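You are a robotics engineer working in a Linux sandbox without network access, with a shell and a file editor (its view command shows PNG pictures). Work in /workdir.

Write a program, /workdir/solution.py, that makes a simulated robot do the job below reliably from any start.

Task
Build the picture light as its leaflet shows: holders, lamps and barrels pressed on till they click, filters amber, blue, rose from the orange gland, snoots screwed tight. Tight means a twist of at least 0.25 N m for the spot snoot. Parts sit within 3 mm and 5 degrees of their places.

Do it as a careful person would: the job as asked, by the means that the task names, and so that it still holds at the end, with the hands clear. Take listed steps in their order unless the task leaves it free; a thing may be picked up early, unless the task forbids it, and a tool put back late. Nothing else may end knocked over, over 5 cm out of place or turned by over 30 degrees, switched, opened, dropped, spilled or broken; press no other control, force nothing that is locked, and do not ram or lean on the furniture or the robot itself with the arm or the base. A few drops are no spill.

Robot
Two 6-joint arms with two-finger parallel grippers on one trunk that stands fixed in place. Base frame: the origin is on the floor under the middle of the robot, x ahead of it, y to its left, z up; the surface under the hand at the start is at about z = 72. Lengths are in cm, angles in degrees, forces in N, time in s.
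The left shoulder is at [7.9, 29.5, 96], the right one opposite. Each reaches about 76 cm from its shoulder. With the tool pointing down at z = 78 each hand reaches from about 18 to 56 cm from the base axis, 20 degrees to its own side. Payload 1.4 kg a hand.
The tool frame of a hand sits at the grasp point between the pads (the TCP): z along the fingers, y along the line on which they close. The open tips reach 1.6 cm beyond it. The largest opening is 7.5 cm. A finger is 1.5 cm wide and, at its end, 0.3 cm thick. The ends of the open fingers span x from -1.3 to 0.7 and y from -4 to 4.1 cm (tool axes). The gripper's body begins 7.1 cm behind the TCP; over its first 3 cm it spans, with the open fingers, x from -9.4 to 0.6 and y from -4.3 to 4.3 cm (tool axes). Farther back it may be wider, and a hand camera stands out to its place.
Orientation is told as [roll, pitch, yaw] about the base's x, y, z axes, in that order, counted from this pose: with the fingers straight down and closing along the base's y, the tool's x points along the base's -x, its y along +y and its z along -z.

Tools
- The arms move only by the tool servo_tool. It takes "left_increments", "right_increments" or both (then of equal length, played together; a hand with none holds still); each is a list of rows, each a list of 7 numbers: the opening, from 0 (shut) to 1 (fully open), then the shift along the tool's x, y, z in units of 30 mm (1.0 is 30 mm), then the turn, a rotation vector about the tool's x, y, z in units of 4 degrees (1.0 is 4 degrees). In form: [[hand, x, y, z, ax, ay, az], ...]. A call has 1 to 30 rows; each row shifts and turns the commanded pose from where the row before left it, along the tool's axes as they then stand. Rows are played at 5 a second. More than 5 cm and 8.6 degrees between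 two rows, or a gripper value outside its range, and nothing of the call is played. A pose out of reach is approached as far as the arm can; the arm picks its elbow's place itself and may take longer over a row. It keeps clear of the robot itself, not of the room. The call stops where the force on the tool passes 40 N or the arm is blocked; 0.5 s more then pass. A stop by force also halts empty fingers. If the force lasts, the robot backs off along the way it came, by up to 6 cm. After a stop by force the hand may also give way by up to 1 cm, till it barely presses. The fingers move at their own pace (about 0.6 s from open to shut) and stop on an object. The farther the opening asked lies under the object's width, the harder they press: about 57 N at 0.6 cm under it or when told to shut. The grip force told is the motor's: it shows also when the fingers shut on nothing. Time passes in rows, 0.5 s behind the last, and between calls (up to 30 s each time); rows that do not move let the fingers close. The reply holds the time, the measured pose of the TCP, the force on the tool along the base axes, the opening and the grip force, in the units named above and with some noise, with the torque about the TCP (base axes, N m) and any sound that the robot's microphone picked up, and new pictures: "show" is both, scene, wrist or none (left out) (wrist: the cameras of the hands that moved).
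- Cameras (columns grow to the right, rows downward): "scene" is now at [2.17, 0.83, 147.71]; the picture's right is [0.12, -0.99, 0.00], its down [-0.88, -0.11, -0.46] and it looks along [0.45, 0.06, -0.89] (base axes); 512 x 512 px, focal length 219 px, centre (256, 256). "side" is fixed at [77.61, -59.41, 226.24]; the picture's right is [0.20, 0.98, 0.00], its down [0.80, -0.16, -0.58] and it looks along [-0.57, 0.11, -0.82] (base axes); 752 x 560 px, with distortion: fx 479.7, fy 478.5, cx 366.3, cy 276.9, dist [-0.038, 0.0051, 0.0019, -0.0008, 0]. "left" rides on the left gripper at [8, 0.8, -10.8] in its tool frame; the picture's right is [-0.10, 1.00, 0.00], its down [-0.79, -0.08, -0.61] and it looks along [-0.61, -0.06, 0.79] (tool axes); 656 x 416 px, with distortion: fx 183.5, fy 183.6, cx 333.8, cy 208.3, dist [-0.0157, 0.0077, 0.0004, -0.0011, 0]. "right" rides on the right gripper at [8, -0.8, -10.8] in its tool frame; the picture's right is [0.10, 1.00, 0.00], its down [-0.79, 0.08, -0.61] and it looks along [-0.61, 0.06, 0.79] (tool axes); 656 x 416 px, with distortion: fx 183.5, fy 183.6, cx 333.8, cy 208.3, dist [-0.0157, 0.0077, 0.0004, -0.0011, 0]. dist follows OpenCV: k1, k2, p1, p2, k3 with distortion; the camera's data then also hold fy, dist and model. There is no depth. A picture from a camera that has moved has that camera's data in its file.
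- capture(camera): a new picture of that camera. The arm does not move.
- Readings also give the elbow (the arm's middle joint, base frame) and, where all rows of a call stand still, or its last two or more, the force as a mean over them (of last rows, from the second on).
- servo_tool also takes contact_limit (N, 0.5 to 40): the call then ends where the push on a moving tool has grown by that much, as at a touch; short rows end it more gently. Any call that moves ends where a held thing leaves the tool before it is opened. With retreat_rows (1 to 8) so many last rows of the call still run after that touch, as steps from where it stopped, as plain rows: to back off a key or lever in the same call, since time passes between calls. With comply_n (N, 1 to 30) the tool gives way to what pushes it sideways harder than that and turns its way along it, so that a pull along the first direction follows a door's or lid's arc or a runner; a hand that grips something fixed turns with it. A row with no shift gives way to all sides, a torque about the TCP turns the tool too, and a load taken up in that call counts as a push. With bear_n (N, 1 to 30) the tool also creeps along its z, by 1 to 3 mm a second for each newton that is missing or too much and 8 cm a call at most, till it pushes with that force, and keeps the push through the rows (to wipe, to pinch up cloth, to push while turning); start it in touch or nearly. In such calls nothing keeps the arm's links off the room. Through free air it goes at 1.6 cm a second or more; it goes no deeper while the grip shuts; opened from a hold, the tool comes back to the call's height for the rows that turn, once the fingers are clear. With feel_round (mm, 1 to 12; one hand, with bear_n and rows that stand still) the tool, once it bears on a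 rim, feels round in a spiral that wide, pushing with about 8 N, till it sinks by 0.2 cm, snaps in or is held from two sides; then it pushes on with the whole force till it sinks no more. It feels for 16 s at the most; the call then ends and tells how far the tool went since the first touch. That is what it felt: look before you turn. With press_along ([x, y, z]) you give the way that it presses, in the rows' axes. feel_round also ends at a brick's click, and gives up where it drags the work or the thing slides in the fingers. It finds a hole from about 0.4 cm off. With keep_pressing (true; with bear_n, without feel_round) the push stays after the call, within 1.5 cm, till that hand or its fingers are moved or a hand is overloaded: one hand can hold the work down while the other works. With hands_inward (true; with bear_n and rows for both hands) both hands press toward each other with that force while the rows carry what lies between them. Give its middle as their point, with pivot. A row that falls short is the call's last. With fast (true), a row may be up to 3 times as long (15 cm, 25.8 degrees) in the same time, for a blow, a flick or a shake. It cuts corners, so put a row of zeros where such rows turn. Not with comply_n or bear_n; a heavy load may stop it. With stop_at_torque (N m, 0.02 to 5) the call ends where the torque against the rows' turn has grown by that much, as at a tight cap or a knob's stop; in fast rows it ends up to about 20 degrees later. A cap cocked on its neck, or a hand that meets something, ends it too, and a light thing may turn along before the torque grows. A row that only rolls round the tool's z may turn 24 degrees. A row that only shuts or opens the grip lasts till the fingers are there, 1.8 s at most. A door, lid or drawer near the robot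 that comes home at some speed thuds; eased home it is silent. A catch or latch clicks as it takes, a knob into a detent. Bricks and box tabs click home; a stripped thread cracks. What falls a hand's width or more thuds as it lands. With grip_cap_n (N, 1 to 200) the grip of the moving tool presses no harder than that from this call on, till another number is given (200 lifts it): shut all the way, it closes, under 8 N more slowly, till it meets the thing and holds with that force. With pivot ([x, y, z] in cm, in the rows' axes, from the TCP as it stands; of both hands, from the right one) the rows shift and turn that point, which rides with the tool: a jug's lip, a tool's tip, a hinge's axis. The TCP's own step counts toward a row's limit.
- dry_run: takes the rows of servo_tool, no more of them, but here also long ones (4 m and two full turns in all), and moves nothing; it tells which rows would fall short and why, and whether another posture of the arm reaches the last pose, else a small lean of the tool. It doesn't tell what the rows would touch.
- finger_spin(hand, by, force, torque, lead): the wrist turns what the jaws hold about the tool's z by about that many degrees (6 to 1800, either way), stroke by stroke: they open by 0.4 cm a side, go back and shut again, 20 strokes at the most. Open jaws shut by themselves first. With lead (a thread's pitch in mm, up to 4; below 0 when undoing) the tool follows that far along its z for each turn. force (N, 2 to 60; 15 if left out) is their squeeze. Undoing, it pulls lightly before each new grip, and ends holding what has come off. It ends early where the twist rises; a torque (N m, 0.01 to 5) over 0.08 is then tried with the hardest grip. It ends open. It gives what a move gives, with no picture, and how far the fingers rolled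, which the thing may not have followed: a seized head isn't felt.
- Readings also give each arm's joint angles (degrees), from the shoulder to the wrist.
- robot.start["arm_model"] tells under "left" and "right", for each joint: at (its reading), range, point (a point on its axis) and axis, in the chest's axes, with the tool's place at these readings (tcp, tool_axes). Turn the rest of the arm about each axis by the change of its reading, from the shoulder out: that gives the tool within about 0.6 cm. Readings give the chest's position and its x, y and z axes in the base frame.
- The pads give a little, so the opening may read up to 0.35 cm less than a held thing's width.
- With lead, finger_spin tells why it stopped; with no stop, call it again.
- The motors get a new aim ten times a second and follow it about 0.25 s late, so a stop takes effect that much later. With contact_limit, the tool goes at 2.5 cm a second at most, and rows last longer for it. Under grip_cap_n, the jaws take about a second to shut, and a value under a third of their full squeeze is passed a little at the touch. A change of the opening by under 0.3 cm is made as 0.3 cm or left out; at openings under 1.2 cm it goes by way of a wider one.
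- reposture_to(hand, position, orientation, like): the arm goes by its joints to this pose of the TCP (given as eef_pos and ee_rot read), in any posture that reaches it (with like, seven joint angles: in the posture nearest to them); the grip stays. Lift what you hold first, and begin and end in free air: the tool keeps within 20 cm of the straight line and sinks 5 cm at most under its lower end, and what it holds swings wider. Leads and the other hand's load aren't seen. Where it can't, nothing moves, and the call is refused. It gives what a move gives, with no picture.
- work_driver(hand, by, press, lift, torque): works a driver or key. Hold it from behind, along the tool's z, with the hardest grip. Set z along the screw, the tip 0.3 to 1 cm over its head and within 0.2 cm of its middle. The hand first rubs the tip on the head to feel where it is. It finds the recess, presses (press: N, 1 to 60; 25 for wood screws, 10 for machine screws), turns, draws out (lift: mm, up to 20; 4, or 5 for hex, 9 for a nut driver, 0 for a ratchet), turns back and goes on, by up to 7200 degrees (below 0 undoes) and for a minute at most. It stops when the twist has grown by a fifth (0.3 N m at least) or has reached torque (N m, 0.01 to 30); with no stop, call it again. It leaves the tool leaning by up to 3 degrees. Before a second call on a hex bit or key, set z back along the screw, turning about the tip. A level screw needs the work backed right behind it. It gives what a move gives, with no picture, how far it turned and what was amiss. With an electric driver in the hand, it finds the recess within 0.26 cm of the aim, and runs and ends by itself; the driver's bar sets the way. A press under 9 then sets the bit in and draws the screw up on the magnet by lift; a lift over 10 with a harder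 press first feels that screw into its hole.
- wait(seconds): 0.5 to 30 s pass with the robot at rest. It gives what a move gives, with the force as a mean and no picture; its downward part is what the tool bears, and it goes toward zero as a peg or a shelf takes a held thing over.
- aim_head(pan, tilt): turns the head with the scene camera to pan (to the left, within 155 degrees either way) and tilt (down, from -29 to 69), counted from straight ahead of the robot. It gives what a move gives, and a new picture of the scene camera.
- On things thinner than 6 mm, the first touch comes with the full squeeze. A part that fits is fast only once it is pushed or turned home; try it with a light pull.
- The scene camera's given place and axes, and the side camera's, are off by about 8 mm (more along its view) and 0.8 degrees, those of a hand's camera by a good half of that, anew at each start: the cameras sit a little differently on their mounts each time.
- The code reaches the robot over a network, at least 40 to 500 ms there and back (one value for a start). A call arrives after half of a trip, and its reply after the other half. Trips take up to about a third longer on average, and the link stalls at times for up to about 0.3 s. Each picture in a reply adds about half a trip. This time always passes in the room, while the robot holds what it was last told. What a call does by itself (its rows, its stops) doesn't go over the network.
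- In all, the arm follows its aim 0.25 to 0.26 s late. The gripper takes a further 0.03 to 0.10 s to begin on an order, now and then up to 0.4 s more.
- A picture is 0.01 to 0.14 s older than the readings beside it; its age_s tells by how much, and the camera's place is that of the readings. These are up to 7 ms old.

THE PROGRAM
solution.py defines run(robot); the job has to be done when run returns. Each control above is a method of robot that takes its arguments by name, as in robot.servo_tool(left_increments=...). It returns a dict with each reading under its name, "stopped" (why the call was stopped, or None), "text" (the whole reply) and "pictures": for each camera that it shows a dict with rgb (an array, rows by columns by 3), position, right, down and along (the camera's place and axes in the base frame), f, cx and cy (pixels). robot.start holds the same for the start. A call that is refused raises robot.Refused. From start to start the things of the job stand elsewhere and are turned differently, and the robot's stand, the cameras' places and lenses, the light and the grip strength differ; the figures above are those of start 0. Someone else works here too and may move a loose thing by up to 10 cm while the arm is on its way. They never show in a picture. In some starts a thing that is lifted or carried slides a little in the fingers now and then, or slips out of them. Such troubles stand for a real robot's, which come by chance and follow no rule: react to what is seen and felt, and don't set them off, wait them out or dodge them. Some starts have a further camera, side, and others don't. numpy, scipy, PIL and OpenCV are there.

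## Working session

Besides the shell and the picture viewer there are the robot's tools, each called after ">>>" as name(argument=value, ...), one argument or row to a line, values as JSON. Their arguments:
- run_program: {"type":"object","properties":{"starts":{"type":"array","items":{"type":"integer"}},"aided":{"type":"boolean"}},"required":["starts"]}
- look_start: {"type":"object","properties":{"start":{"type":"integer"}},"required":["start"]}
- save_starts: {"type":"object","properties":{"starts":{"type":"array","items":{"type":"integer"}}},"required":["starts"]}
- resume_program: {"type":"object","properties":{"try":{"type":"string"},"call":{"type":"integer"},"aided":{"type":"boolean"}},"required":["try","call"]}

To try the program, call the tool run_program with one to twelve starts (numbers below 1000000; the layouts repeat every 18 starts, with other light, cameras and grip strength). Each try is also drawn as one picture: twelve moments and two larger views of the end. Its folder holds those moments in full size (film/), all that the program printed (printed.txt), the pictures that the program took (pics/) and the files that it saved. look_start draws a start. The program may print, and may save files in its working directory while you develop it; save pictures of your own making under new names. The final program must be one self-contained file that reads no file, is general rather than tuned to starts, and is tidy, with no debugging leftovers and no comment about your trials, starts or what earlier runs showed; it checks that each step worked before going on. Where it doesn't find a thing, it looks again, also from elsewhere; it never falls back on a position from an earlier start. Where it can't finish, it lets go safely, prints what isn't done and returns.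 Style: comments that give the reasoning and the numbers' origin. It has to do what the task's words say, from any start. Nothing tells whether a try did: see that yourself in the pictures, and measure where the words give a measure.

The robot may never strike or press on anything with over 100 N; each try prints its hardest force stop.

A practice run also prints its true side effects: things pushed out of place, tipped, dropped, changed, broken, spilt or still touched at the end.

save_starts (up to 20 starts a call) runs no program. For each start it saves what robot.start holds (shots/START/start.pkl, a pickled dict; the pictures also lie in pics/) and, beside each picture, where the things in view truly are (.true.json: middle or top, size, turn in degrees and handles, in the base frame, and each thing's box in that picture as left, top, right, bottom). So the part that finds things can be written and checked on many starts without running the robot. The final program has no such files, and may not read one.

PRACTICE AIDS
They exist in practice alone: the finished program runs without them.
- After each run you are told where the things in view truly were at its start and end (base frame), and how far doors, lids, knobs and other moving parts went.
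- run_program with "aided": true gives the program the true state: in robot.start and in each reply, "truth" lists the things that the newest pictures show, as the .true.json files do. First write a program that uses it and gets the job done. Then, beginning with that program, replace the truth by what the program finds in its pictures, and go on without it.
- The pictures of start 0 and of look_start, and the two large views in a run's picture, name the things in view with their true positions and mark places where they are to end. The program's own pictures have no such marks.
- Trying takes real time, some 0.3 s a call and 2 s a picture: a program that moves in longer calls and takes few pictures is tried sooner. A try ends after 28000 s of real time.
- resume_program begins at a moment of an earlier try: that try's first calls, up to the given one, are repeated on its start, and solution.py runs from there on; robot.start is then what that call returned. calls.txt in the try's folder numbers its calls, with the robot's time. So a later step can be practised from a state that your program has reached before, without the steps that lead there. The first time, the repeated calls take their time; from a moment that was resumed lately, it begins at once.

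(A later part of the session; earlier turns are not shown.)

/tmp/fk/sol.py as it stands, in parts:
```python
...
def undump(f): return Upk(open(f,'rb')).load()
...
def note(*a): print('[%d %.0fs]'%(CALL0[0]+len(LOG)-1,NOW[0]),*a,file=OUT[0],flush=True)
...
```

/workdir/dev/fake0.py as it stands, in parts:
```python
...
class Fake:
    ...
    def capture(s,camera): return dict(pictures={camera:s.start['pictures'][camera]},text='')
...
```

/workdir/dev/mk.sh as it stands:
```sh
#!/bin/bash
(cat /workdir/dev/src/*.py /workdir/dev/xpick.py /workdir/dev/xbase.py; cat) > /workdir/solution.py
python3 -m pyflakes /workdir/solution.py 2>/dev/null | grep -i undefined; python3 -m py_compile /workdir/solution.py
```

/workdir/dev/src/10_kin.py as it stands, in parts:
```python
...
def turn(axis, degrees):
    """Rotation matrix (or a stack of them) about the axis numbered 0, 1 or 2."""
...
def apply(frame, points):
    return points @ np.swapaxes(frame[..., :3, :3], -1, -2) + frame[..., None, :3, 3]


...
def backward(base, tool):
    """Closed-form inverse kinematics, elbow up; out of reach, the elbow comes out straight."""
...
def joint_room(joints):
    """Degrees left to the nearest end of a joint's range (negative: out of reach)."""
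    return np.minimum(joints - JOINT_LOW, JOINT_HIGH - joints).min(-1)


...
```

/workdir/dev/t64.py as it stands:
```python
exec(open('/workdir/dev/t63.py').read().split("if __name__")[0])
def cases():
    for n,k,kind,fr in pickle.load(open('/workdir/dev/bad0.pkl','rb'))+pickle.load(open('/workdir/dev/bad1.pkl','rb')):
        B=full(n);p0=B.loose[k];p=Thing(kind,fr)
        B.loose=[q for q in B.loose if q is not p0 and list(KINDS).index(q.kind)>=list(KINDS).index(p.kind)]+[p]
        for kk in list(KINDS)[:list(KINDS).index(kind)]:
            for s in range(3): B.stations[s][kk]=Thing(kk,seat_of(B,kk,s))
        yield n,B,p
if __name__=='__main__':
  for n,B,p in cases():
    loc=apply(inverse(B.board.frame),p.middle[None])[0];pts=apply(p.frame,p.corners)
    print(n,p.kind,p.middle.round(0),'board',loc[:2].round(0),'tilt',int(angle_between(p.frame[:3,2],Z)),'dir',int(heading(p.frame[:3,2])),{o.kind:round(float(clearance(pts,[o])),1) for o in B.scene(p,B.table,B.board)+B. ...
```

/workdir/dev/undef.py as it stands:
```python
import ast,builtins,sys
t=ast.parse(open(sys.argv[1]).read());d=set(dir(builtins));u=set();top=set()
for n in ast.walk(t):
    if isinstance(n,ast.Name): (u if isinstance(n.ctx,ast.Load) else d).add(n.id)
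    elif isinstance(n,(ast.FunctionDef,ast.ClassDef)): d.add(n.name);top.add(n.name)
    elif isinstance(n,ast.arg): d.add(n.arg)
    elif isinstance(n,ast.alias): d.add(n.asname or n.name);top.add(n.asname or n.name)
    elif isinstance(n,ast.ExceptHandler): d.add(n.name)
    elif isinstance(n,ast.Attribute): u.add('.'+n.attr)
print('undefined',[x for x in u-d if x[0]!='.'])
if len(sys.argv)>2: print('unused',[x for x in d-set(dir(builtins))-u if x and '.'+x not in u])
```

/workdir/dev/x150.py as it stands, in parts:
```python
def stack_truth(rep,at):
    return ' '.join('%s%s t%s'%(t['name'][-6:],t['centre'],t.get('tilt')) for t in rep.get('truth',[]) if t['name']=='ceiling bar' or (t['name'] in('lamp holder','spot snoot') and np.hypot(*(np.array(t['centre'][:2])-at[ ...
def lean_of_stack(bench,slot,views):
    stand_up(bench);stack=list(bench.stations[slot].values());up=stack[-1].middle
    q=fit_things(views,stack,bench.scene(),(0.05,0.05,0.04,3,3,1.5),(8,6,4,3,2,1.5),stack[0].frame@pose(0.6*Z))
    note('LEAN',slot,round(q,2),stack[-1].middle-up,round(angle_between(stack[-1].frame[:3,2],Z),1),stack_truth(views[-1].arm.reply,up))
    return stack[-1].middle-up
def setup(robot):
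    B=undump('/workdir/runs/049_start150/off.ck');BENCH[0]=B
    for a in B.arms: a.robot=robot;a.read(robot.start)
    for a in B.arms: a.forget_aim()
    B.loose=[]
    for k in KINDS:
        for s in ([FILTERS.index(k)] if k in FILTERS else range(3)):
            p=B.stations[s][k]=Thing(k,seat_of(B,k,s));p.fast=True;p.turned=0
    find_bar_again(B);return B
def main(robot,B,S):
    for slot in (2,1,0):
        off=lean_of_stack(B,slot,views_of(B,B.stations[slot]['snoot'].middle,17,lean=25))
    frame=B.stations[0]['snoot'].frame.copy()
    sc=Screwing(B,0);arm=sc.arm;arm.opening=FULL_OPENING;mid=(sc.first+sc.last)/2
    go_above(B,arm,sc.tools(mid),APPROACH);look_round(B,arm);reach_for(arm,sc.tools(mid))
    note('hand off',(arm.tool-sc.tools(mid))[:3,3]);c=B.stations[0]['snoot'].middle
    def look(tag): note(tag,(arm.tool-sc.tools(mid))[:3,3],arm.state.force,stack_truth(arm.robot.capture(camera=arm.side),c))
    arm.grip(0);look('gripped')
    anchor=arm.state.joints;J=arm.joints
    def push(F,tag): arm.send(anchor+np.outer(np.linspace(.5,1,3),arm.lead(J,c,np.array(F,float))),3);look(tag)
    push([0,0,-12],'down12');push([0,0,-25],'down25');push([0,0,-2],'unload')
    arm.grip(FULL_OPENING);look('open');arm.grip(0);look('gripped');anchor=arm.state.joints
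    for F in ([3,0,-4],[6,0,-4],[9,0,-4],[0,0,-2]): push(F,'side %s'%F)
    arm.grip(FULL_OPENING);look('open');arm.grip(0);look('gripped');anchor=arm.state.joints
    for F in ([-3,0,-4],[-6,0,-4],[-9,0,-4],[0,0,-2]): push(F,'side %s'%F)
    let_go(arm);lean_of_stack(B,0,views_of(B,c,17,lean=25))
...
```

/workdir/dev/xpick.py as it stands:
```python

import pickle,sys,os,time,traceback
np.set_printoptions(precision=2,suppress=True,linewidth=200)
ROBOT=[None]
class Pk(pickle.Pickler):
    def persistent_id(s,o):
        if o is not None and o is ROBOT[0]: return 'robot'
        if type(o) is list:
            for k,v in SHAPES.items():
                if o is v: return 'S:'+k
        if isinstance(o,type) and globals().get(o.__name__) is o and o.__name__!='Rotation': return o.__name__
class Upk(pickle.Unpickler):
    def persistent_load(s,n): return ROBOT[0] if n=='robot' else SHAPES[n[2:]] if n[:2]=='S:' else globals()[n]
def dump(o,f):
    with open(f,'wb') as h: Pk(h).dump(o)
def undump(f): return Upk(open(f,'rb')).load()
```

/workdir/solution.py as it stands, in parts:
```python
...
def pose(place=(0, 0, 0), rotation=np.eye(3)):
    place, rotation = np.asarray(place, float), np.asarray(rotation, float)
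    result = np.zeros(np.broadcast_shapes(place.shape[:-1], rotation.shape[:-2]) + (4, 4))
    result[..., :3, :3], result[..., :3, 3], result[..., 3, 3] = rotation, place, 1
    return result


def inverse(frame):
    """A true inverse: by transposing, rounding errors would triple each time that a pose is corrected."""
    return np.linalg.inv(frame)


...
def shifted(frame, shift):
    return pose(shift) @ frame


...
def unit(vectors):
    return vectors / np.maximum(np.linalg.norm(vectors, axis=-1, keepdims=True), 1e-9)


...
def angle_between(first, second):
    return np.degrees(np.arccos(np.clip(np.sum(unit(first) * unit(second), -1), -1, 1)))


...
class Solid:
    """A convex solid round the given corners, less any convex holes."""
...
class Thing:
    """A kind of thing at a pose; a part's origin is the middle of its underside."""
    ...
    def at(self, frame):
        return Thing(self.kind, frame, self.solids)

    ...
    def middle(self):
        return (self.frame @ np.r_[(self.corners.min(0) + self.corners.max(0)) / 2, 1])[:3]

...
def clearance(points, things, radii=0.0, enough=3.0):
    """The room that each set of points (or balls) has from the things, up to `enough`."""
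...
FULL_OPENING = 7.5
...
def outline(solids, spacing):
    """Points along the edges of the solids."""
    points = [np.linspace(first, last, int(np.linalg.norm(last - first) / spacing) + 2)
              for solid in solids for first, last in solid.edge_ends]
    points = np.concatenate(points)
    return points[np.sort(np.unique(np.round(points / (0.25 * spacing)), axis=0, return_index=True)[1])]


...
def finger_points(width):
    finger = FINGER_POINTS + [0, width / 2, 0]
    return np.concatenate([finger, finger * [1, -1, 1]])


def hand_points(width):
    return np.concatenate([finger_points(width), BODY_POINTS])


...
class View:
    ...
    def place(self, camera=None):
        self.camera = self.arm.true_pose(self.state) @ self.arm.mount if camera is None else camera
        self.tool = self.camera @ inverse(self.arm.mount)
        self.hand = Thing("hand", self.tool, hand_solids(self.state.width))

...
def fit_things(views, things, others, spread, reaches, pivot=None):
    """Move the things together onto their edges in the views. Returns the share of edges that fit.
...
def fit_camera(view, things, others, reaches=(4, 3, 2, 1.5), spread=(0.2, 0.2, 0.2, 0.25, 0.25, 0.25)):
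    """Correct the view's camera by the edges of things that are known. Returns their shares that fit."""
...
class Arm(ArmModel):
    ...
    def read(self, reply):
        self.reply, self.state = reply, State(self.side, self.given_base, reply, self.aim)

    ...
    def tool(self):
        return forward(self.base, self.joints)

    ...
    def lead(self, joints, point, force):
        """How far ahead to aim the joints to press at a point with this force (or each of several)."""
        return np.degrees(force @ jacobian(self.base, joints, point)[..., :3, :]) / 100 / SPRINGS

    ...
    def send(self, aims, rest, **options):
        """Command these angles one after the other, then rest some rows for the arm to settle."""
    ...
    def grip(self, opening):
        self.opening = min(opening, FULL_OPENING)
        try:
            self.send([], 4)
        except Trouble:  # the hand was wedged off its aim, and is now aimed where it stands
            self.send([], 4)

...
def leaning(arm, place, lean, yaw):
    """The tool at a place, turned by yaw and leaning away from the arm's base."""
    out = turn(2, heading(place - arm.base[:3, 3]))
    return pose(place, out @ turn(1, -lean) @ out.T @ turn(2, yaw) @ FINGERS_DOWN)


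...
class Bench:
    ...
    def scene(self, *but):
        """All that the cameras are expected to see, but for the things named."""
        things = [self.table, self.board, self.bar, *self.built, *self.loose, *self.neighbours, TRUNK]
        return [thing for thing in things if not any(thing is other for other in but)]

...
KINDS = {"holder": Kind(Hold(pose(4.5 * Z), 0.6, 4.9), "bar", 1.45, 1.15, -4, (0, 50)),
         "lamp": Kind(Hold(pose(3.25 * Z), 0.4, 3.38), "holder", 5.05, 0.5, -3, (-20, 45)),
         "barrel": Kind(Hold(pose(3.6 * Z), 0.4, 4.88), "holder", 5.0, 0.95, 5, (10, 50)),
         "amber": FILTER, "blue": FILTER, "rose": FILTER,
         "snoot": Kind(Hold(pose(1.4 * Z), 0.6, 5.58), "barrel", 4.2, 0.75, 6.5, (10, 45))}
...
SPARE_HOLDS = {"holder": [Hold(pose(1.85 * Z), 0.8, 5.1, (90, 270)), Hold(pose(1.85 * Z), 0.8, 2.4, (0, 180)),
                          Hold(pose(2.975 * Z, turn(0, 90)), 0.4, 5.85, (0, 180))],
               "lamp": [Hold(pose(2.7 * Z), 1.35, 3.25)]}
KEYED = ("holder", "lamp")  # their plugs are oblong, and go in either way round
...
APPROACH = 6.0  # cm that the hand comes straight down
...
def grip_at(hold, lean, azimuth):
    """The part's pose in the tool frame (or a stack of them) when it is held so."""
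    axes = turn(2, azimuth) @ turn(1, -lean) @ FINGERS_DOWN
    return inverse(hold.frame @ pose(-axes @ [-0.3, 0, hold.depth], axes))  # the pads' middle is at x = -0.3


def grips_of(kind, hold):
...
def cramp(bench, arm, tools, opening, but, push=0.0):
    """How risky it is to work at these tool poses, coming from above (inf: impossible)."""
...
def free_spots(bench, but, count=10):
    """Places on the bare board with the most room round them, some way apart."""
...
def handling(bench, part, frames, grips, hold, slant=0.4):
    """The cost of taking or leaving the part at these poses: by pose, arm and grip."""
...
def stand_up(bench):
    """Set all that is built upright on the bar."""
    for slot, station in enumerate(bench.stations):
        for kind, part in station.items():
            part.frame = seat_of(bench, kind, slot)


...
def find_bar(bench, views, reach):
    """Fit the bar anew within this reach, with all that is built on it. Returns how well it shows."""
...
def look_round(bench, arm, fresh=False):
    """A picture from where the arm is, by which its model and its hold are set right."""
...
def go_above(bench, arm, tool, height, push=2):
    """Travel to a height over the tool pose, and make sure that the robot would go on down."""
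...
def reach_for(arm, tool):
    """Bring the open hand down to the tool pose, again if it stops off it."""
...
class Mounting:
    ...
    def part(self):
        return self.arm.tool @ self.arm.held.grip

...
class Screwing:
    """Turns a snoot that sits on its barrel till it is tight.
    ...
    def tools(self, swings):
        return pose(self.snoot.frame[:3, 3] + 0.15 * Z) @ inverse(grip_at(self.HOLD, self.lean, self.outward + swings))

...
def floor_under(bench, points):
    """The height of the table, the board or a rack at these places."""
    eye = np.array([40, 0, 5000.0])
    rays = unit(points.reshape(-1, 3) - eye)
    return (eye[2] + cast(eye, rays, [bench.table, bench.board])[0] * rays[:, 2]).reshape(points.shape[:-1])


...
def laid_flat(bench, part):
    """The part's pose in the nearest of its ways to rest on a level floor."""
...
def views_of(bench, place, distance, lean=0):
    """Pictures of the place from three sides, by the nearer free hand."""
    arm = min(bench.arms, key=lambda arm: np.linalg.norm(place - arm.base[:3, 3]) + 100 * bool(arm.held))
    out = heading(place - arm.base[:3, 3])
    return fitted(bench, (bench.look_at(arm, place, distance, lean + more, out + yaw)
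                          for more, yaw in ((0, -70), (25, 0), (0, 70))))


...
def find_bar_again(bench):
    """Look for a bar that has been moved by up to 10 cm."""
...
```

```bash
cd /workdir; python3 - <<'E'
s=open('dev/x150.py').read()
a=s.index('def lean_of_stack');b=s.index('def setup');c=s.index('def main');d=s.index('_Bench0')
s=s[:a]+'''def lean_of_stack(bench,slot):
    stand_up(bench);stack=list(bench.stations[slot].values())
    views=views_of(bench,stack[-1].middle,17,lean=25)
    for v in views: v.place();fit_camera(v,[bench.board],bench.scene())
    find_bar(bench,views,1.5)
    for v in views: fit_camera(v,[bench.bar],bench.scene())
    up=stack[-1].middle
    q=fit_things(views,stack,bench.scene(),(0.05,0.05,0.04,3,3,1.5),(8,6,4,3,2,1.5),stack[0].frame@pose(0.6*Z))
    note('LEAN',slot,round(q,2),stack[-1].middle-up,round(angle_between(stack[-1].frame[:3,2],Z),1),stack_truth(views[-1].arm.reply,up))
    return stack[-1].middle-up
'''+s[b:c].replace('find_bar_again(B);','')+'''def main(robot,B,S):
    off=lean_of_stack(B,0)*[1,1,0]
    sc=Screwing(B,0);arm=sc.arm;arm.opening=FULL_OPENING;mid=(sc.first+sc.last)/2;tool=shifted(sc.tools(mid),off)
    go_above(B,arm,tool,APPROACH);look_round(B,arm);reach_for(arm,tool)
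    c=B.stations[0]['snoot'].middle
    def look(tag): note(tag,(arm.tool-tool)[:3,3],arm.state.force,stack_truth(arm.robot.capture(camera=arm.side),c))
    arm.grip(0);look('gripped');anchor=arm.state.joints;J=arm.joints;w=-unit(off)
    def push(F,tag): arm.send(anchor+np.outer([.8,1],arm.lead(J,c,np.array(F,float))),2);look(tag)
    for f in (2,4,6,8,10,13): push(f*w-4*Z,'side %s'%f)
    anchor=arm.state.joints;push(-2*Z,'unload');arm.grip(FULL_OPENING);look('open')
    arm.grip(0);look('gripped');anchor=arm.state.joints
    for f in (3,6,9): push(-f*w-4*Z,'back %s'%f)
    anchor=arm.state.joints;push(-2*Z,'unload');arm.grip(FULL_OPENING);look('open')
'''+s[d:]
open('dev/x150.py','w').write(s)
E
cat dev/xdo.py dev/x150.py | dev/mk.sh; python3 dev/undef.py solution.py
```

```text
undefined []
```

>>> resume_program(
  try="049_start150",
  call=1673,
  aided=true,
)

```text
start 150: the program ran to its end; ended at 3559 s after 47 calls; force stops 0; side effects: none; picture: runs/052_start150/film.png
truly, at the start (base frame, cm): ceiling bar middle [52.4, 0.2, 74.5], turned -90.0 degrees; amber filter middle [61.6, 0.6, 73.9], turned 171.0 degrees; blue filter middle [38.5, 10.0, 73.9], turned -108.0 degrees; rose filter middle [39.2, 29.7, 73.9], turned 13.0 degrees; lamp holder middle [40.3, -35.1, 76.3], turned -90.0 degrees; spot lamp middle [45.3, 19.2, 75.0], turned -11.0 degrees; spot barrel middle [40.4, -22.0, 75.7], turned 150.0 degrees; spot snoot middle [40.4, 40.2, 74.8], turned 71.0 degrees; lamp holder middle [49.4, -44.1, 73.9], turned -172.0 degrees; spot lamp middle [40.5, -0.7, 75.0], turned 15.0 degrees; spot barrel middle [49.9, -26.2, 75.7], turned -90.0 degrees; spot snoot middle [50.0, 33.8, 75.0], turned 180.0 degrees; lamp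 holder middle [65.5, -42.7, 74.3], turned -131.0 degrees; spot lamp middle [64.4, 18.2, 75.0], turned 33.0 degrees; spot barrel middle [37.4, -13.8, 75.7], turned 104.0 degrees; spot snoot middle [60.6, 36.0, 75.0], turned -140.0 degrees
truly, at the end (base frame, cm): ceiling bar middle [51.9, 0.5, 74.5], turned -90.0 degrees; lamp holder middle [52.0, -11.5, 77.6], turned -91.0 degrees; spot barrel middle [51.9, -0.4, 82.1], turned -171.0 degrees; spot snoot middle [51.6, 10.8, 85.7], turned -17.0 degrees; lamp holder middle [51.9, -0.4, 77.6], turned -91.0 degrees; spot barrel middle [52.0, -11.5, 82.1], turned -83.0 degrees; spot snoot middle [52.0, -11.5, 85.6], turned 116.0 degrees; lamp holder middle [51.8, 10.6, 77.7], turned -90.0 degrees; spot barrel middle [51.7, 10.7, 82.2], turned 42.0 degrees; spot snoot middle [52.0, -0.4, 85.6], turned 179.0 degrees; lamp board middle [50.4, -0.6, 73.2], turned -90.0 degrees; leaflet middle [82.4, 22.0, 85.3], turned -90.0 degrees; pastel box middle [39.0, -52.3, 73.1], turned -2.0 degrees; sealing wax box middle [39.0, -60.8, 73.0], turned 3.0 degrees; fern stamp middle [50.0, -52.3, 73.2], turned -94.0 degrees
```

```bash
cd /workdir; cat $(ls -d runs/05*_start150 | tail -1)/out.txt | cut -c1-260
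```

```text
[11 3517s] LEAN 0 0.71 [-0.49  0.36  0.07] 3.6 ng bar[51.9, 0.5, 74.5] t0  snoot[51.3, 10.9, 85.7] t4 holder[51.8, 10.6, 77.7] t3
[11 3517s] sweep 3.7 left 35 60 -50
[15 3522s] round [0.94 0.96]
[16 3527s] reach [-0.46  0.23 -0.33] step [-0.02  1.67  0.   -0.61  0.01  0.01] lag [ 0.33  1.51  0.07 -0.73  0.    0.06] lean [ 0.34  0.64 -0.04]
[17 3532s] reach [-0.11  0.07 -0.05] step [-0.01  1.3   0.   -0.49  0.01  0.01] lag [-0.01  1.37  0.01 -0.99  0.04  0.14] lean [-0.1  -0.33 -0.14]
[19 3534s] gripped [-0.11  0.06 -0.14] [-2.4   0.99  1.46] ng bar[51.9, 0.5, 74.5] t0  snoot[51.4, 10.9, 85.7] t3 holder[51.8, 10.7, 77.7] t3
[21 3536s] side 2 [-0.13 -0.02 -0.14] [-0.56  0.68  2.78] ng bar[51.9, 0.5, 74.5] t0  snoot[51.4, 10.9, 85.7] t3 holder[51.8, 10.7, 77.7] t3
[23 3537s] side 4 [-0.11  0.01 -0.13] [-1.65  0.62  2.78] ng bar[51.9, 0.5, 74.5] t0  snoot[51.4, 10.9, 85.7] t3 holder[51.8, 10.7, 77.7] t3
[25 3539s] side 6 [-0.08 -0.09 -0.12] [-3.41  2.36  1.8 ] ng bar[51.9, 0.5, 74.5] t0  snoot[51.4, 10.9, 85.7] t3 holder[51.8, 10.7, 77.7] t3
[27 3541s] side 8 [ 0.23 -0.2  -0.14] [-3.05  2.11  0.55] ng bar[51.9, 0.5, 74.5] t0  snoot[51.7, 10.8, 85.7] t2 holder[51.9, 10.6, 77.7] t1
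[29 3542s] side 10 [ 0.73 -0.35 -0.13] [-3.35  2.92 -1.27] ng bar[51.9, 0.5, 74.5] t0  snoot[52.2, 10.6, 85.7] t2 holder[52.0, 10.6, 77.8] t2
[31 3544s] side 13 [ 1.14 -0.43 -0.12] [-3.56  3.87 -2.97] ng bar[51.9, 0.5, 74.5] t0  snoot[52.6, 10.5, 85.7] t4 holder[52.1, 10.5, 77.8] t4
[33 3546s] unload [ 1.   -0.59 -0.13] [ 2.48 -0.71  2.49] ng bar[51.9, 0.5, 74.5] t0  snoot[52.6, 10.5, 85.7] t4 holder[52.1, 10.5, 77.8] t4
[35 3548s] open [ 0.82 -0.52 -0.34] [ 1.7  -0.58  1.06] ng bar[51.9, 0.5, 74.5] t0  snoot[52.6, 10.5, 85.7] t4 holder[52.1, 10.5, 77.8] t4
[37 3550s] gripped [ 0.82 -0.51 -0.35] [0.47 0.3  1.09] ng bar[51.9, 0.5, 74.5] t0  snoot[52.6, 10.5, 85.7] t4 holder[52.1, 10.5, 77.8] t4
[39 3551s] back 3 [ 0.74 -0.44 -0.4 ] [ 4.25 -1.81  4.79] ng bar[51.9, 0.5, 74.5] t0  snoot[52.6, 10.5, 85.7] t4 holder[52.1, 10.5, 77.8] t4
[41 3553s] back 6 [ 0.64 -0.18 -0.5 ] [ 4.03 -2.17  5.81] ng bar[51.9, 0.5, 74.5] t0  snoot[52.6, 10.5, 85.7] t4 holder[52.1, 10.5, 77.8] t4
[43 3555s] back 9 [-0.39  0.18 -0.53] [ 2.56 -2.63  7.93] ng bar[51.9, 0.5, 74.5] t0  snoot[51.6, 10.8, 85.7] t2 holder[51.8, 10.6, 77.7] t2
[45 3557s] unload [-0.08  0.1  -0.4 ] [-0.43  0.26  2.59] ng bar[51.9, 0.5, 74.5] t0  snoot[51.6, 10.8, 85.7] t2 holder[51.8, 10.6, 77.7] t2
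[47 3558s] open [-0.42  0.26 -0.58] [ 0.56 -0.6   1.17] ng bar[51.9, 0.5, 74.5] t0  snoot[51.6, 10.8, 85.7] t2 holder[51.8, 10.6, 77.7] t2
```

```bash
cd /workdir; python3 - <<'E'
s=open('dev/x150.py').read()
c=s.index("    arm.grip(0);look('gripped');anchor");d=s.index('_Bench0')
s=s[:c]+'''    up=B.stations[0]['snoot'].middle
    def tryit(f,*a):
        try: f(*a)
        except Trouble as t: note('T',t)
    def wig(shift,down):
        goal=backward(arm.base,shifted(arm.tool,shift));anchor=arm.state.joints+goal-arm.joints
        k=np.arange(1,29);circle=(8*np.minimum(k/4,1)*(1-k/28))[:,None]*(turn(2,45*k)@X)
        F=circle-down*np.minimum(k/8,1)[:,None]*Z
        arm.send(arm.state.joints+np.minimum(k/4,1)[:,None]*(anchor-arm.state.joints)+arm.lead(arm.joints,up,F),2)
        return anchor
    def ramp(a,b,anchor): arm.send(anchor+np.outer(np.linspace(a,b,4)[1:],arm.lead(arm.joints,up,-Z)),2)
    arm.grip(0);look('gripped');home=(tool[:3,3]-off)
    tryit(wig,-off,18);look('wiggled');anchor=backward(arm.given_base,arm.aim)-arm.lead(arm.joints,up,-18*Z)
    for a,b in ((18,24),(24,30),(30,35)): tryit(ramp,a,b,anchor);look('ramp %d'%b)
    tryit(ramp,30,2,anchor);look('unload');arm.grip(FULL_OPENING);look('open')
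    for F in ([0,-12,-3],[-11,0,-3]):
        arm.grip(0);t0=arm.tool[:3,3].copy();a=arm.state.joints
        tryit(arm.send,a+np.outer([.5,.8,1],arm.lead(arm.joints,up,np.array(F,float))),2);look('tilted')
        arm.send(arm.state.joints,2);look('eased')
        tryit(wig,(t0-arm.tool[:3,3])*[1,1,0],18);look('wiggled');anchor=backward(arm.given_base,arm.aim)-arm.lead(arm.joints,up,-18*Z)
        tryit(ramp,18,2,anchor);look('unload');arm.grip(FULL_OPENING);look('open')
'''+s[d:]
open('dev/x150.py','w').write(s)
E
cat dev/xdo.py dev/x150.py | dev/mk.sh; python3 dev/undef.py solution.py
cat > dev/t67.py <<'E'
exec(open('/workdir/dev/t64.py').read().rsplit("if __name__",1)[0])
exec(open('/workdir/dev/push_draft.py').read())
L=list(cases());B=undump('/workdir/runs/049_start151/off2.ck');L=[(151,B,B.loose[-1])]+L
for n,B,p in L[int(sys.argv[1])::2]:
    t=time.time();cost,arm,first,last=best_push(B,p)
    if cost<np.inf:
        q=p.at(shifted(p.frame,(last-first)[:3,3]));print(n,p.kind,p.middle.round(0),'cost %.1f'%cost,arm.side,'push',(last-first)[:2,3].round(1),'lean',int(angle_between(first[:3,2],-Z)),'%.0fs'%(time.time()-t),flush=True)
    else: print(n,p.kind,p.middle.round(0),'NONE','%.0fs'%(time.time()-t),flush=True)
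E
cat > dev/push_draft.py <<'E'
PUSHING = 1.3  # the opening with which the two fingertips make one blade


def best_push(bench, part):
    """The cost, arm, and first and last tool pose of the stroke that best pushes a part to where it can be taken."""
    hold, floors = KINDS[part.kind].hold, [bench.table, bench.board]
    grips, points = grips_of(part.kind, hold), apply(part.frame, outline(part.solids, 1.0))
    fingers, others, open_place = finger_points(PUSHING), bench.scene(part), free_spots(bench, [part], 1)[0]
    options = [(np.inf, None, None, None)]
    for way in turn(2, np.arange(0, 360, 30)) @ X:
        # It slides till it meets something or a step, or falls off the board's edge.
        lengths = np.arange(1, 7)
        rooms = clearance(points + 0.4 * Z + lengths[:, None, None] * way, others)
        length = np.sum(np.cumprod(rooms > min(clearance(points + 0.4 * Z, others), 0.2) - 0.1))
        if length < 2:
            continue
        goal = shifted(part.frame, length * way)
        goal = laid_flat(bench, part.at(goal))
        later = min(handling(bench, part, goal[None], grips[::2], hold).min(), 12) + 0.2 * np.linalg.norm(goal[:3, 3] - open_place)
        rolls = part.kind not in KEYED and abs(part.frame[2, 2]) < 0.5
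        later += 8 * rolls * (1 - abs(way @ part.frame[:3, 2]))
        height = floor_under(bench, part.middle + np.outer(np.arange(-6, length), way)).max() + 0.5
        for arm in bench.arms:
            tools = np.array([leaning(arm, part.middle, lean, yaw) for lean in range(-20, 61, 10) for yaw in range(-135, 136, 15)])
            tools = shifted(tools, (height - apply(tools, fingers)[..., 2].min(1))[:, None] * Z)
            # The blade goes through the part's middle, and starts where it can come down clear of the part.
            tools = shifted(tools, (part.middle - apply(tools, np.array([[-0.1, 0, 1.0]]))[:, 0]) * [1, 1, 0])
            tools = tools[joint_room(backward(arm.base, tools)) > -10]
            if not len(tools):
                continue
            backs = np.arange(2, 8.1, 0.5)
            starts = shifted(tools[:, None], -backs[:, None] * way)
            clear = np.min([clearance(apply(shifted(starts, up * Z), fingers), [part], enough=1) for up in (0, 1.5, 3.5)], 0) > 0.6
            back = backs[clear.argmax(1)]
            firsts = shifted(tools, -back[:, None] * way)
            lasts = shifted(firsts, (length + 0.7) * way)
            costs = np.maximum(cramp(bench, arm, firsts, PUSHING, []), cramp(bench, arm, lasts, PUSHING, [part])) + 0.5 * back
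            k = costs.argmin()
            options.append((costs[k] + later, arm, firsts[k], lasts[k]))
    return min(options, key=lambda option: option[0])
E
sed -n 1,72p dev/src/10_kin.py | grep -A6 "def shifted\|def apply\|def pose"; (python3 dev/t67.py 0 > dev/o0.txt 2>&1 &) ; (python3 dev/t67.py 1 > dev/o1.txt 2>&1 &); sleep 20; cat dev/o0.txt dev/o1.txt
```

```text
undefined []
def pose(place=(0, 0, 0), rotation=np.eye(3)):
    place, rotation = np.asarray(place, float), np.asarray(rotation, float)
    result = np.zeros(np.broadcast_shapes(place.shape[:-1], rotation.shape[:-2]) + (4, 4))
    result[..., :3, :3], result[..., :3, 3], result[..., 3, 3] = rotation, place, 1
    return result


--
def apply(frame, points):
    return points @ np.swapaxes(frame[..., :3, :3], -1, -2) + frame[..., None, :3, 3]


def shifted(frame, shift):
    return pose(shift) @ frame


def nudged(frame, step):
    """The frame moved by step[:3] and turned about its own origin by step[3:]."""
    return pose(frame[:3, 3] + step[:3], from_vector(step[3:]) @ frame[:3, :3])
151 holder [ 66. -38.  74.] cost 26.9 right push [ 1.3 -2.3] lean 29 3s
0 holder [42. -8. 75.] cost 9.7 right push [ 0.  -6.7] lean 0 7s
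2 lamp [66. -2. 74.] cost 21.1 right push [ 0.  -6.7] lean 50 2s
4 lamp [52.  7. 75.] cost 18.3 left push [-1.4 -2.3] lean 9 6s
0 snoot [18. 40. 75.] cost 29.2 left push [ 0.  -4.7] lean 19 3s
0 lamp [21. 12. 75.] cost 9.6 left push [3.4 5.8] lean 9 7s
2 barrel [ 65. -30.  75.] cost 17.8 right push [0.  6.7] lean 29 2s
6 barrel [ 45. -23.  76.] cost 9.5 right push [-5.8 -3.4] lean 19 5s
```

>>> resume_program(
  try="049_start150",
  call=1673,
  aided=true,
)

```text
start 150: the program ran to its end; ended at 3591 s after 59 calls; force stops 0; side effects: none; picture: runs/053_start150/film.png
truly, at the start (base frame, cm): ceiling bar middle [52.4, 0.2, 74.5], turned -90.0 degrees; amber filter middle [61.6, 0.6, 73.9], turned 171.0 degrees; blue filter middle [38.5, 10.0, 73.9], turned -108.0 degrees; rose filter middle [39.2, 29.7, 73.9], turned 13.0 degrees; lamp holder middle [40.3, -35.1, 76.3], turned -90.0 degrees; spot lamp middle [45.3, 19.2, 75.0], turned -11.0 degrees; spot barrel middle [40.4, -22.0, 75.7], turned 150.0 degrees; spot snoot middle [40.4, 40.2, 74.8], turned 71.0 degrees; lamp holder middle [49.4, -44.1, 73.9], turned -172.0 degrees; spot lamp middle [40.5, -0.7, 75.0], turned 15.0 degrees; spot barrel middle [49.9, -26.2, 75.7], turned -90.0 degrees; spot snoot middle [50.0, 33.8, 75.0], turned 180.0 degrees; lamp holder middle [65.5, -42.7, 74.3], turned -131.0 degrees; spot lamp middle [64.4, 18.2, 75.0], turned 33.0 degrees; spot barrel middle [37.4, -13.8, 75.7], turned 104.0 degrees; spot snoot middle [60.6, 36.0, 75.0], turned -140.0 degrees
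truly, at the end (base frame, cm): ceiling bar middle [51.9, 0.5, 74.5], turned -90.0 degrees; lamp holder middle [52.0, -11.5, 77.6], turned -91.0 degrees; spot barrel middle [51.9, -0.4, 82.1], turned -171.0 degrees; spot snoot middle [51.8, 10.6, 85.6], turned -18.0 degrees; lamp holder middle [51.9, -0.4, 77.6], turned -91.0 degrees; spot barrel middle [52.0, -11.5, 82.1], turned -83.0 degrees; spot snoot middle [52.0, -11.5, 85.6], turned 116.0 degrees; lamp holder middle [51.9, 10.6, 77.6], turned -91.0 degrees; spot barrel middle [51.9, 10.6, 82.1], turned 41.0 degrees; spot snoot middle [51.9, -0.4, 85.6], turned 179.0 degrees; lamp board middle [50.4, -0.6, 73.2], turned -90.0 degrees; leaflet middle [82.4, 22.0, 85.3], turned -90.0 degrees; pastel box middle [39.0, -52.3, 73.1], turned -2.0 degrees; sealing wax box middle [39.0, -60.8, 73.0], turned 3.0 degrees; fern stamp middle [50.0, -52.3, 73.2], turned -94.0 degrees
```

```bash
cd /workdir; cat $(ls -d runs/05*_start150 | tail -1)/out.txt | cut -c1-260; cat dev/o0.txt dev/o1.txt
```

```text
[11 3517s] LEAN 0 0.7 [-0.48  0.36  0.07] 3.6 ng bar[51.9, 0.5, 74.5] t0  snoot[51.3, 10.9, 85.7] t4 holder[51.8, 10.6, 77.7] t3
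[11 3517s] sweep 3.7 left 35 60 -50
[15 3522s] round [0.92 0.96]
[16 3527s] reach [-0.32  0.25 -0.22] step [-0.02  1.73  0.   -0.63  0.01  0.02] lag [ 0.28  1.52  0.21 -0.65 -0.1  -0.13] lean [0.21 0.42 0.26]
[17 3531s] reach [-0.16  0.09 -0.18] step [-0.01  1.3   0.   -0.48  0.01  0.01] lag [-0.07  1.21  0.06 -1.13 -0.34 -0.41] lean [-0.08  0.05 -0.29]
[19 3534s] gripped [-0.17  0.01 -0.18] [-2.98  1.15  1.41] ng bar[51.9, 0.5, 74.5] t0  snoot[51.4, 10.9, 85.7] t3 holder[51.8, 10.7, 77.7] t3
[21 3540s] wiggled [ 0.07 -0.03 -0.53] [-1.57  0.12 16.78] ng bar[51.9, 0.5, 74.5] t0  snoot[51.9, 10.6, 85.6] t1 holder[51.9, 10.6, 77.6] t0
[22 3543s]   | servo_tool stopped in row 5 (left hand): the arm was blocked; the commanded pose is now the measured one
[24 3544s] T stopped in row 5 (left hand): the arm was blocked; the commanded pose is now the measured one
[25 3544s] ramp 24 [ 0.38 -0.31 -0.34] [-1.5 -0.3  0.9] ng bar[51.9, 0.5, 74.5] t0  snoot[51.9, 10.6, 85.6] t0 holder[51.9, 10.6, 77.6] t0
[26 3548s]   | servo_tool stopped in row 8 (left hand): the arm was blocked; the commanded pose is now the measured one
[28 3549s] T stopped in row 8 (left hand): the arm was blocked; the commanded pose is now the measured one
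[29 3549s] ramp 30 [ 0.33 -0.33 -0.34] [-1.7  0.6  0.4] ng bar[51.9, 0.5, 74.5] t0  snoot[51.9, 10.6, 85.6] t0 holder[51.9, 10.6, 77.6] t0
[30 3552s]   | servo_tool stopped in row 8 (left hand): the arm was blocked; the commanded pose is now the measured one
[32 3553s] T stopped in row 8 (left hand): the arm was blocked; the commanded pose is now the measured one
[33 3553s] ramp 35 [ 0.32 -0.34 -0.35] [-1.5  0.3  0.6] ng bar[51.9, 0.5, 74.5] t0  snoot[51.9, 10.6, 85.6] t0 holder[51.9, 10.6, 77.6] t0
[35 3556s] unload [ 0.35 -0.19 -0.32] [-1.57  0.39  3.66] ng bar[51.9, 0.5, 74.5] t0  snoot[51.9, 10.6, 85.6] t0 holder[51.9, 10.6, 77.6] t0
[37 3558s] open [-0.03 -0.12 -0.51] [ 0.5  -0.07  0.55] ng bar[51.9, 0.5, 74.5] t0  snoot[51.9, 10.6, 85.6] t0 holder[51.9, 10.6, 77.6] t0
[40 3562s] tilted [-0.18 -0.38 -0.49] [-0.48  9.87  1.37] ng bar[51.9, 0.5, 74.5] t0  snoot[51.9, 10.5, 85.6] t0 holder[51.9, 10.6, 77.6] t0
[42 3563s] eased [-0.12 -0.26 -0.56] [-0.07  1.2   0.98] ng bar[51.9, 0.5, 74.5] t0  snoot[51.9, 10.5, 85.6] t0 holder[51.9, 10.6, 77.6] t0
[44 3570s] wiggled [-0.46 -0.07 -0.78] [-1.86  1.2  17.26] ng bar[51.9, 0.5, 74.5] t0  snoot[51.9, 10.6, 85.6] t0 holder[51.9, 10.6, 77.6] t0
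[46 3572s] unload [-0.04 -0.14 -0.56] [ 0.13 -0.02  4.66] ng bar[51.9, 0.5, 74.5] t0  snoot[51.9, 10.6, 85.6] t0 holder[51.9, 10.6, 77.6] t0
[48 3574s] open [-0.3  -0.13 -0.68] [-0.44  0.34  0.91] ng bar[51.9, 0.5, 74.5] t0  snoot[51.9, 10.6, 85.6] t0 holder[51.9, 10.6, 77.6] t0
[51 3578s] tilted [-0.85  0.17 -0.77] [ 8.17 -0.57  6.2 ] ng bar[51.9, 0.5, 74.5] t0  snoot[51.6, 10.6, 85.6] t2 holder[51.8, 10.6, 77.6] t2
[53 3580s] eased [-0.67 -0.13 -0.66] [ 3.3  -1.55  0.54] ng bar[51.9, 0.5, 74.5] t0  snoot[51.6, 10.6, 85.6] t2 holder[51.8, 10.6, 77.7] t2
[55 3586s] wiggled [-0.8   0.03 -0.88] [-2.09  1.54 17.81] ng bar[51.9, 0.5, 74.5] t0  snoot[51.8, 10.6, 85.6] t0 holder[51.9, 10.6, 77.6] t0
[57 3588s] unload [-0.39 -0.08 -0.66] [-0.62  0.15  4.31] ng bar[51.9, 0.5, 74.5] t0  snoot[51.8, 10.6, 85.6] t0 holder[51.9, 10.6, 77.6] t0
[59 3590s] open [-0.49 -0.01 -0.73] [-0.15  0.09  0.94] ng bar[51.9, 0.5, 74.5] t0  snoot[51.8, 10.6, 85.6] t0 holder[51.9, 10.6, 77.6] t0
151 holder [ 66. -38.  74.] cost 26.9 right push [ 1.3 -2.3] lean 29 3s
0 holder [42. -8. 75.] cost 9.7 right push [ 0.  -6.7] lean 0 7s
2 lamp [66. -2. 74.] cost 21.1 right push [ 0.  -6.7] lean 50 2s
4 lamp [52.  7. 75.] cost 18.3 left push [-1.4 -2.3] lean 9 6s
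8 holder [ 18. -12.  75.] NONE 7s
8 lamp [13. 24. 73.] NONE 4s
8 snoot [41. 58. 74.] NONE 5s
10 snoot [18. 42. 75.] NONE 2s
10 lamp [18. 36. 74.] NONE 3s
10 holder [ 49. -21.  75.] cost 6.6 right push [-6.7  0. ] lean 9 3s
14 lamp [52. 46. 73.] NONE 6s
14 snoot [41. 46. 74.] cost 28.4 left push [-6.7  0. ] lean 49 7s
16 holder [ 63. -39.  75.] NONE 4s
3 lamp [35.  9. 75.] cost 10.8 right push [2.9 4.9] lean 19 7s
5 snoot [42. 46. 74.] cost 27.3 left push [6.7 0. ] lean 49 6s
7 holder [ 66. -42.  74.] cost 28.9 right push [5.8 3.4] lean 39 4s
7 holder [ 67. -43.  75.] cost 29.1 right push [6.7 0. ] lean 29 3s
9 lamp [70.  7. 73.] NONE 1s
9 snoot [72. 25. 74.] cost 23.1 left push [ 0.  -6.7] lean 39 1s
15 lamp [29.  5. 75.] cost 17.2 right push [ 0.  -6.7] lean 19 4s
0 snoot [18. 40. 75.] cost 29.2 left push [ 0.  -4.7] lean 19 3s
0 lamp [21. 12. 75.] cost 9.6 left push [3.4 5.8] lean 9 7s
2 barrel [ 65. -30.  75.] cost 17.8 right push [0.  6.7] lean 29 2s
6 barrel [ 45. -23.  76.] cost 9.5 right push [-5.8 -3.4] lean 19 5s
8 lamp [15. 22. 73.] NONE 3s
8 barrel [ 43. -39.  75.] cost 14.6 right push [-6.7  0. ] lean 0 4s
8 barrel [42.  2. 76.] NONE 5s
10 lamp [16. 39. 73.] NONE 3s
10 snoot [41. 45. 76.] cost 12.2 left push [-5.8 -3.4] lean 0 3s
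14 lamp [60. 37. 73.] cost 26.6 left push [ 0.  -6.7] lean 29 3s
14 snoot [41. 46. 75.] cost 28.8 left push [-6.7  0. ] lean 50 6s
16 holder [ 49. -11.  75.] cost 8.7 right push [-1.9  3.2] lean 9 5s
1 lamp [20. 20. 73.] NONE 5s
3 snoot [49. 42. 75.] cost 15.7 left push [-6.7  0. ] lean 9 3s
7 lamp [45.  1. 75.] cost 16.1 right push [ 0.  -6.7] lean 19 7s
7 holder [ 70. -40.  74.] cost 31.4 right push [ 0.  -6.7] lean 50 4s
9 holder [ 48. -16.  75.] cost 5.5 right push [ 0.  -6.7] lean 0 6s
9 barrel [68.  4. 76.] NONE 3s
13 barrel [ 20. -23.  76.] cost 22.1 right push [0.  6.7] lean 19 3s
15 snoot [45. 42. 74.] cost 26.1 left push [-6.7  0. ] lean 50 6s
```

```bash
cd /workdir; cp dev/old/final_v1.py solution.py; cat > dev/t68.py <<'E'
exec(open('/workdir/dev/t64.py').read().rsplit("if __name__",1)[0])
L=list(cases());B=undump('/workdir/runs/049_start151/off2.ck');L=[(151,B,B.loose[-1])]+L
SLIM=[Solid([(x,y,z) for x in (-21.6,21.6) for y,z in ((-0.2,-1.2),(16.3,26.2),(30,26.2),(30,-1.2))],UNKNOWN)]
def feas(B,p,play=2.2,step=10,slim=False,depth=0,skew=(0,),slant=.4):
    keep=B.around;best=np.inf
    if slim: B.around=[Thing('leaflet',t.frame,SLIM) if t.kind=='leaflet' else t for t in keep]
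    for h in [KINDS[p.kind].hold,*SPARE_HOLDS.get(p.kind,[])]:
        h=h._replace(depth=max(h.depth,depth))
        az,le=(g.ravel() for g in np.meshgrid(h.azimuths,np.arange(-175,180,step)));T=p.frame@inverse(grip_at(h,le,az))
        T=T[(np.abs(T[:,2,1])<slant)&(T[:,2,2]<-.45)];c=(p.frame@h.frame)[:3,3]
        T=np.concatenate([pose(c,turn(2,s))@pose(-c)@T for s in skew])
        if not len(T): continue
        op=min(h.width+play,7.5);own=np.min([clearance(apply(shifted(T,u*Z),hand_points(op)),[p],enough=1) for u in (0,1,2.5)],0);T=T[own>.1]
        for a in B.arms:
            if len(T): best=min(best,cramp(B,a,T,op,[p]).min())
    B.around=keep;return best
for n,B,p in L[int(sys.argv[1])::2]:
    r=[feas(B,p,**k) for k in (dict(slim=True,step=5),dict(play=1.2,depth=1.2),dict(skew=(-20,20)),dict(slim=True,play=1.2,depth=1.2),dict(slim=True,play=1.2,depth=1.2,step=5),dict(slim=True,play=1.4,depth=1.2,skew=(-20,0,20)))]
    print(n,p.kind,p.middle.round(0),np.round(r,1),flush=True)
E
time (python3 dev/t68.py 0 > dev/o0.txt 2>&1 & python3 dev/t68.py 1 > dev/o1.txt 2>&1; wait); cat dev/o0.txt dev/o1.txt
```

```text
151 holder [ 66. -38.  74.] [inf inf 2.7 inf 2.9 1.1]
0 holder [42. -8. 75.] [inf 1.  inf 1.  1.  1.1]
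2 lamp [66. -2. 74.] [inf inf inf inf inf inf]
4 lamp [52.  7. 75.] [inf 3.1 inf 3.1 3.  3.7]
8 holder [ 18. -12.  75.] [inf inf inf inf inf inf]
8 lamp [13. 24. 73.] [inf inf inf inf inf inf]
8 snoot [41. 58. 74.] [inf inf inf inf inf inf]
10 snoot [18. 42. 75.] [inf inf inf inf inf 2.6]
10 lamp [18. 36. 74.] [inf inf inf inf inf inf]
10 holder [ 49. -21.  75.] [inf 1.3 2.8 1.3 1.3 1.2]
14 lamp [52. 46. 73.] [inf 3.1 9.8 3.1 3.1 3. ]
14 snoot [41. 46. 74.] [inf 3.5 inf 3.5 3.5 3.5]
16 holder [ 63. -39.  75.] [inf inf inf inf inf inf]
3 lamp [35.  9. 75.] [inf inf 3.2 inf inf 1.9]
5 snoot [42. 46. 74.] [inf 3.5 inf 3.5 3.5 3.5]
7 holder [ 66. -42.  74.] [inf inf 4.9 inf inf 3.5]
7 holder [ 67. -43.  75.] [inf 2.6 inf 2.6 2.3 2.6]
9 lamp [70.  7. 73.] [inf inf inf inf inf inf]
9 snoot [72. 25. 74.] [inf 2.1 inf 2.1 2.1 2.1]
15 lamp [29.  5. 75.] [inf inf inf inf inf 3.8]
0 snoot [18. 40. 75.] [inf 5.9 inf 5.9 5.9 5.9]
0 lamp [21. 12. 75.] [inf inf 2.7 inf inf 2.6]
2 barrel [ 65. -30.  75.] [ inf  inf  inf  inf 13.3  2. ]
6 barrel [ 45. -23.  76.] [inf 3.1 inf 3.1 3.1 2.4]
8 lamp [15. 22. 73.] [inf inf inf inf inf inf]
8 barrel [ 43. -39.  75.] [inf 1.  inf 1.  1.  1.2]
8 barrel [42.  2. 76.] [inf inf inf inf inf inf]
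10 lamp [16. 39. 73.] [inf inf inf inf inf inf]
10 snoot [41. 45. 76.] [inf 2.  1.3 2.  2.  0.8]
14 lamp [60. 37. 73.] [ inf 10.9  2.4 10.8 10.7  1.7]
14 snoot [41. 46. 75.] [inf inf inf inf inf inf]
16 holder [ 49. -11.  75.] [ inf  8.8  1.5  8.8  6.1 11. ]
1 lamp [20. 20. 73.] [inf inf inf inf inf inf]
3 snoot [49. 42. 75.] [inf 1.2 2.8 1.2 1.  0.3]
7 lamp [45.  1. 75.] [inf inf inf inf inf 6.8]
7 holder [ 70. -40.  74.] [inf inf inf inf inf 2.8]
9 holder [ 48. -16.  75.] [inf 1.1 2.5 1.1 1.1 1.2]
9 barrel [68.  4. 76.] [inf inf inf inf inf inf]
13 barrel [ 20. -23.  76.] [inf inf inf inf inf inf]
15 snoot [45. 42. 74.] [3.2 1.8 inf 1.8 1.7 1.8]
real	0m27.432s
user	0m52.736s
sys	0m0.947s
```

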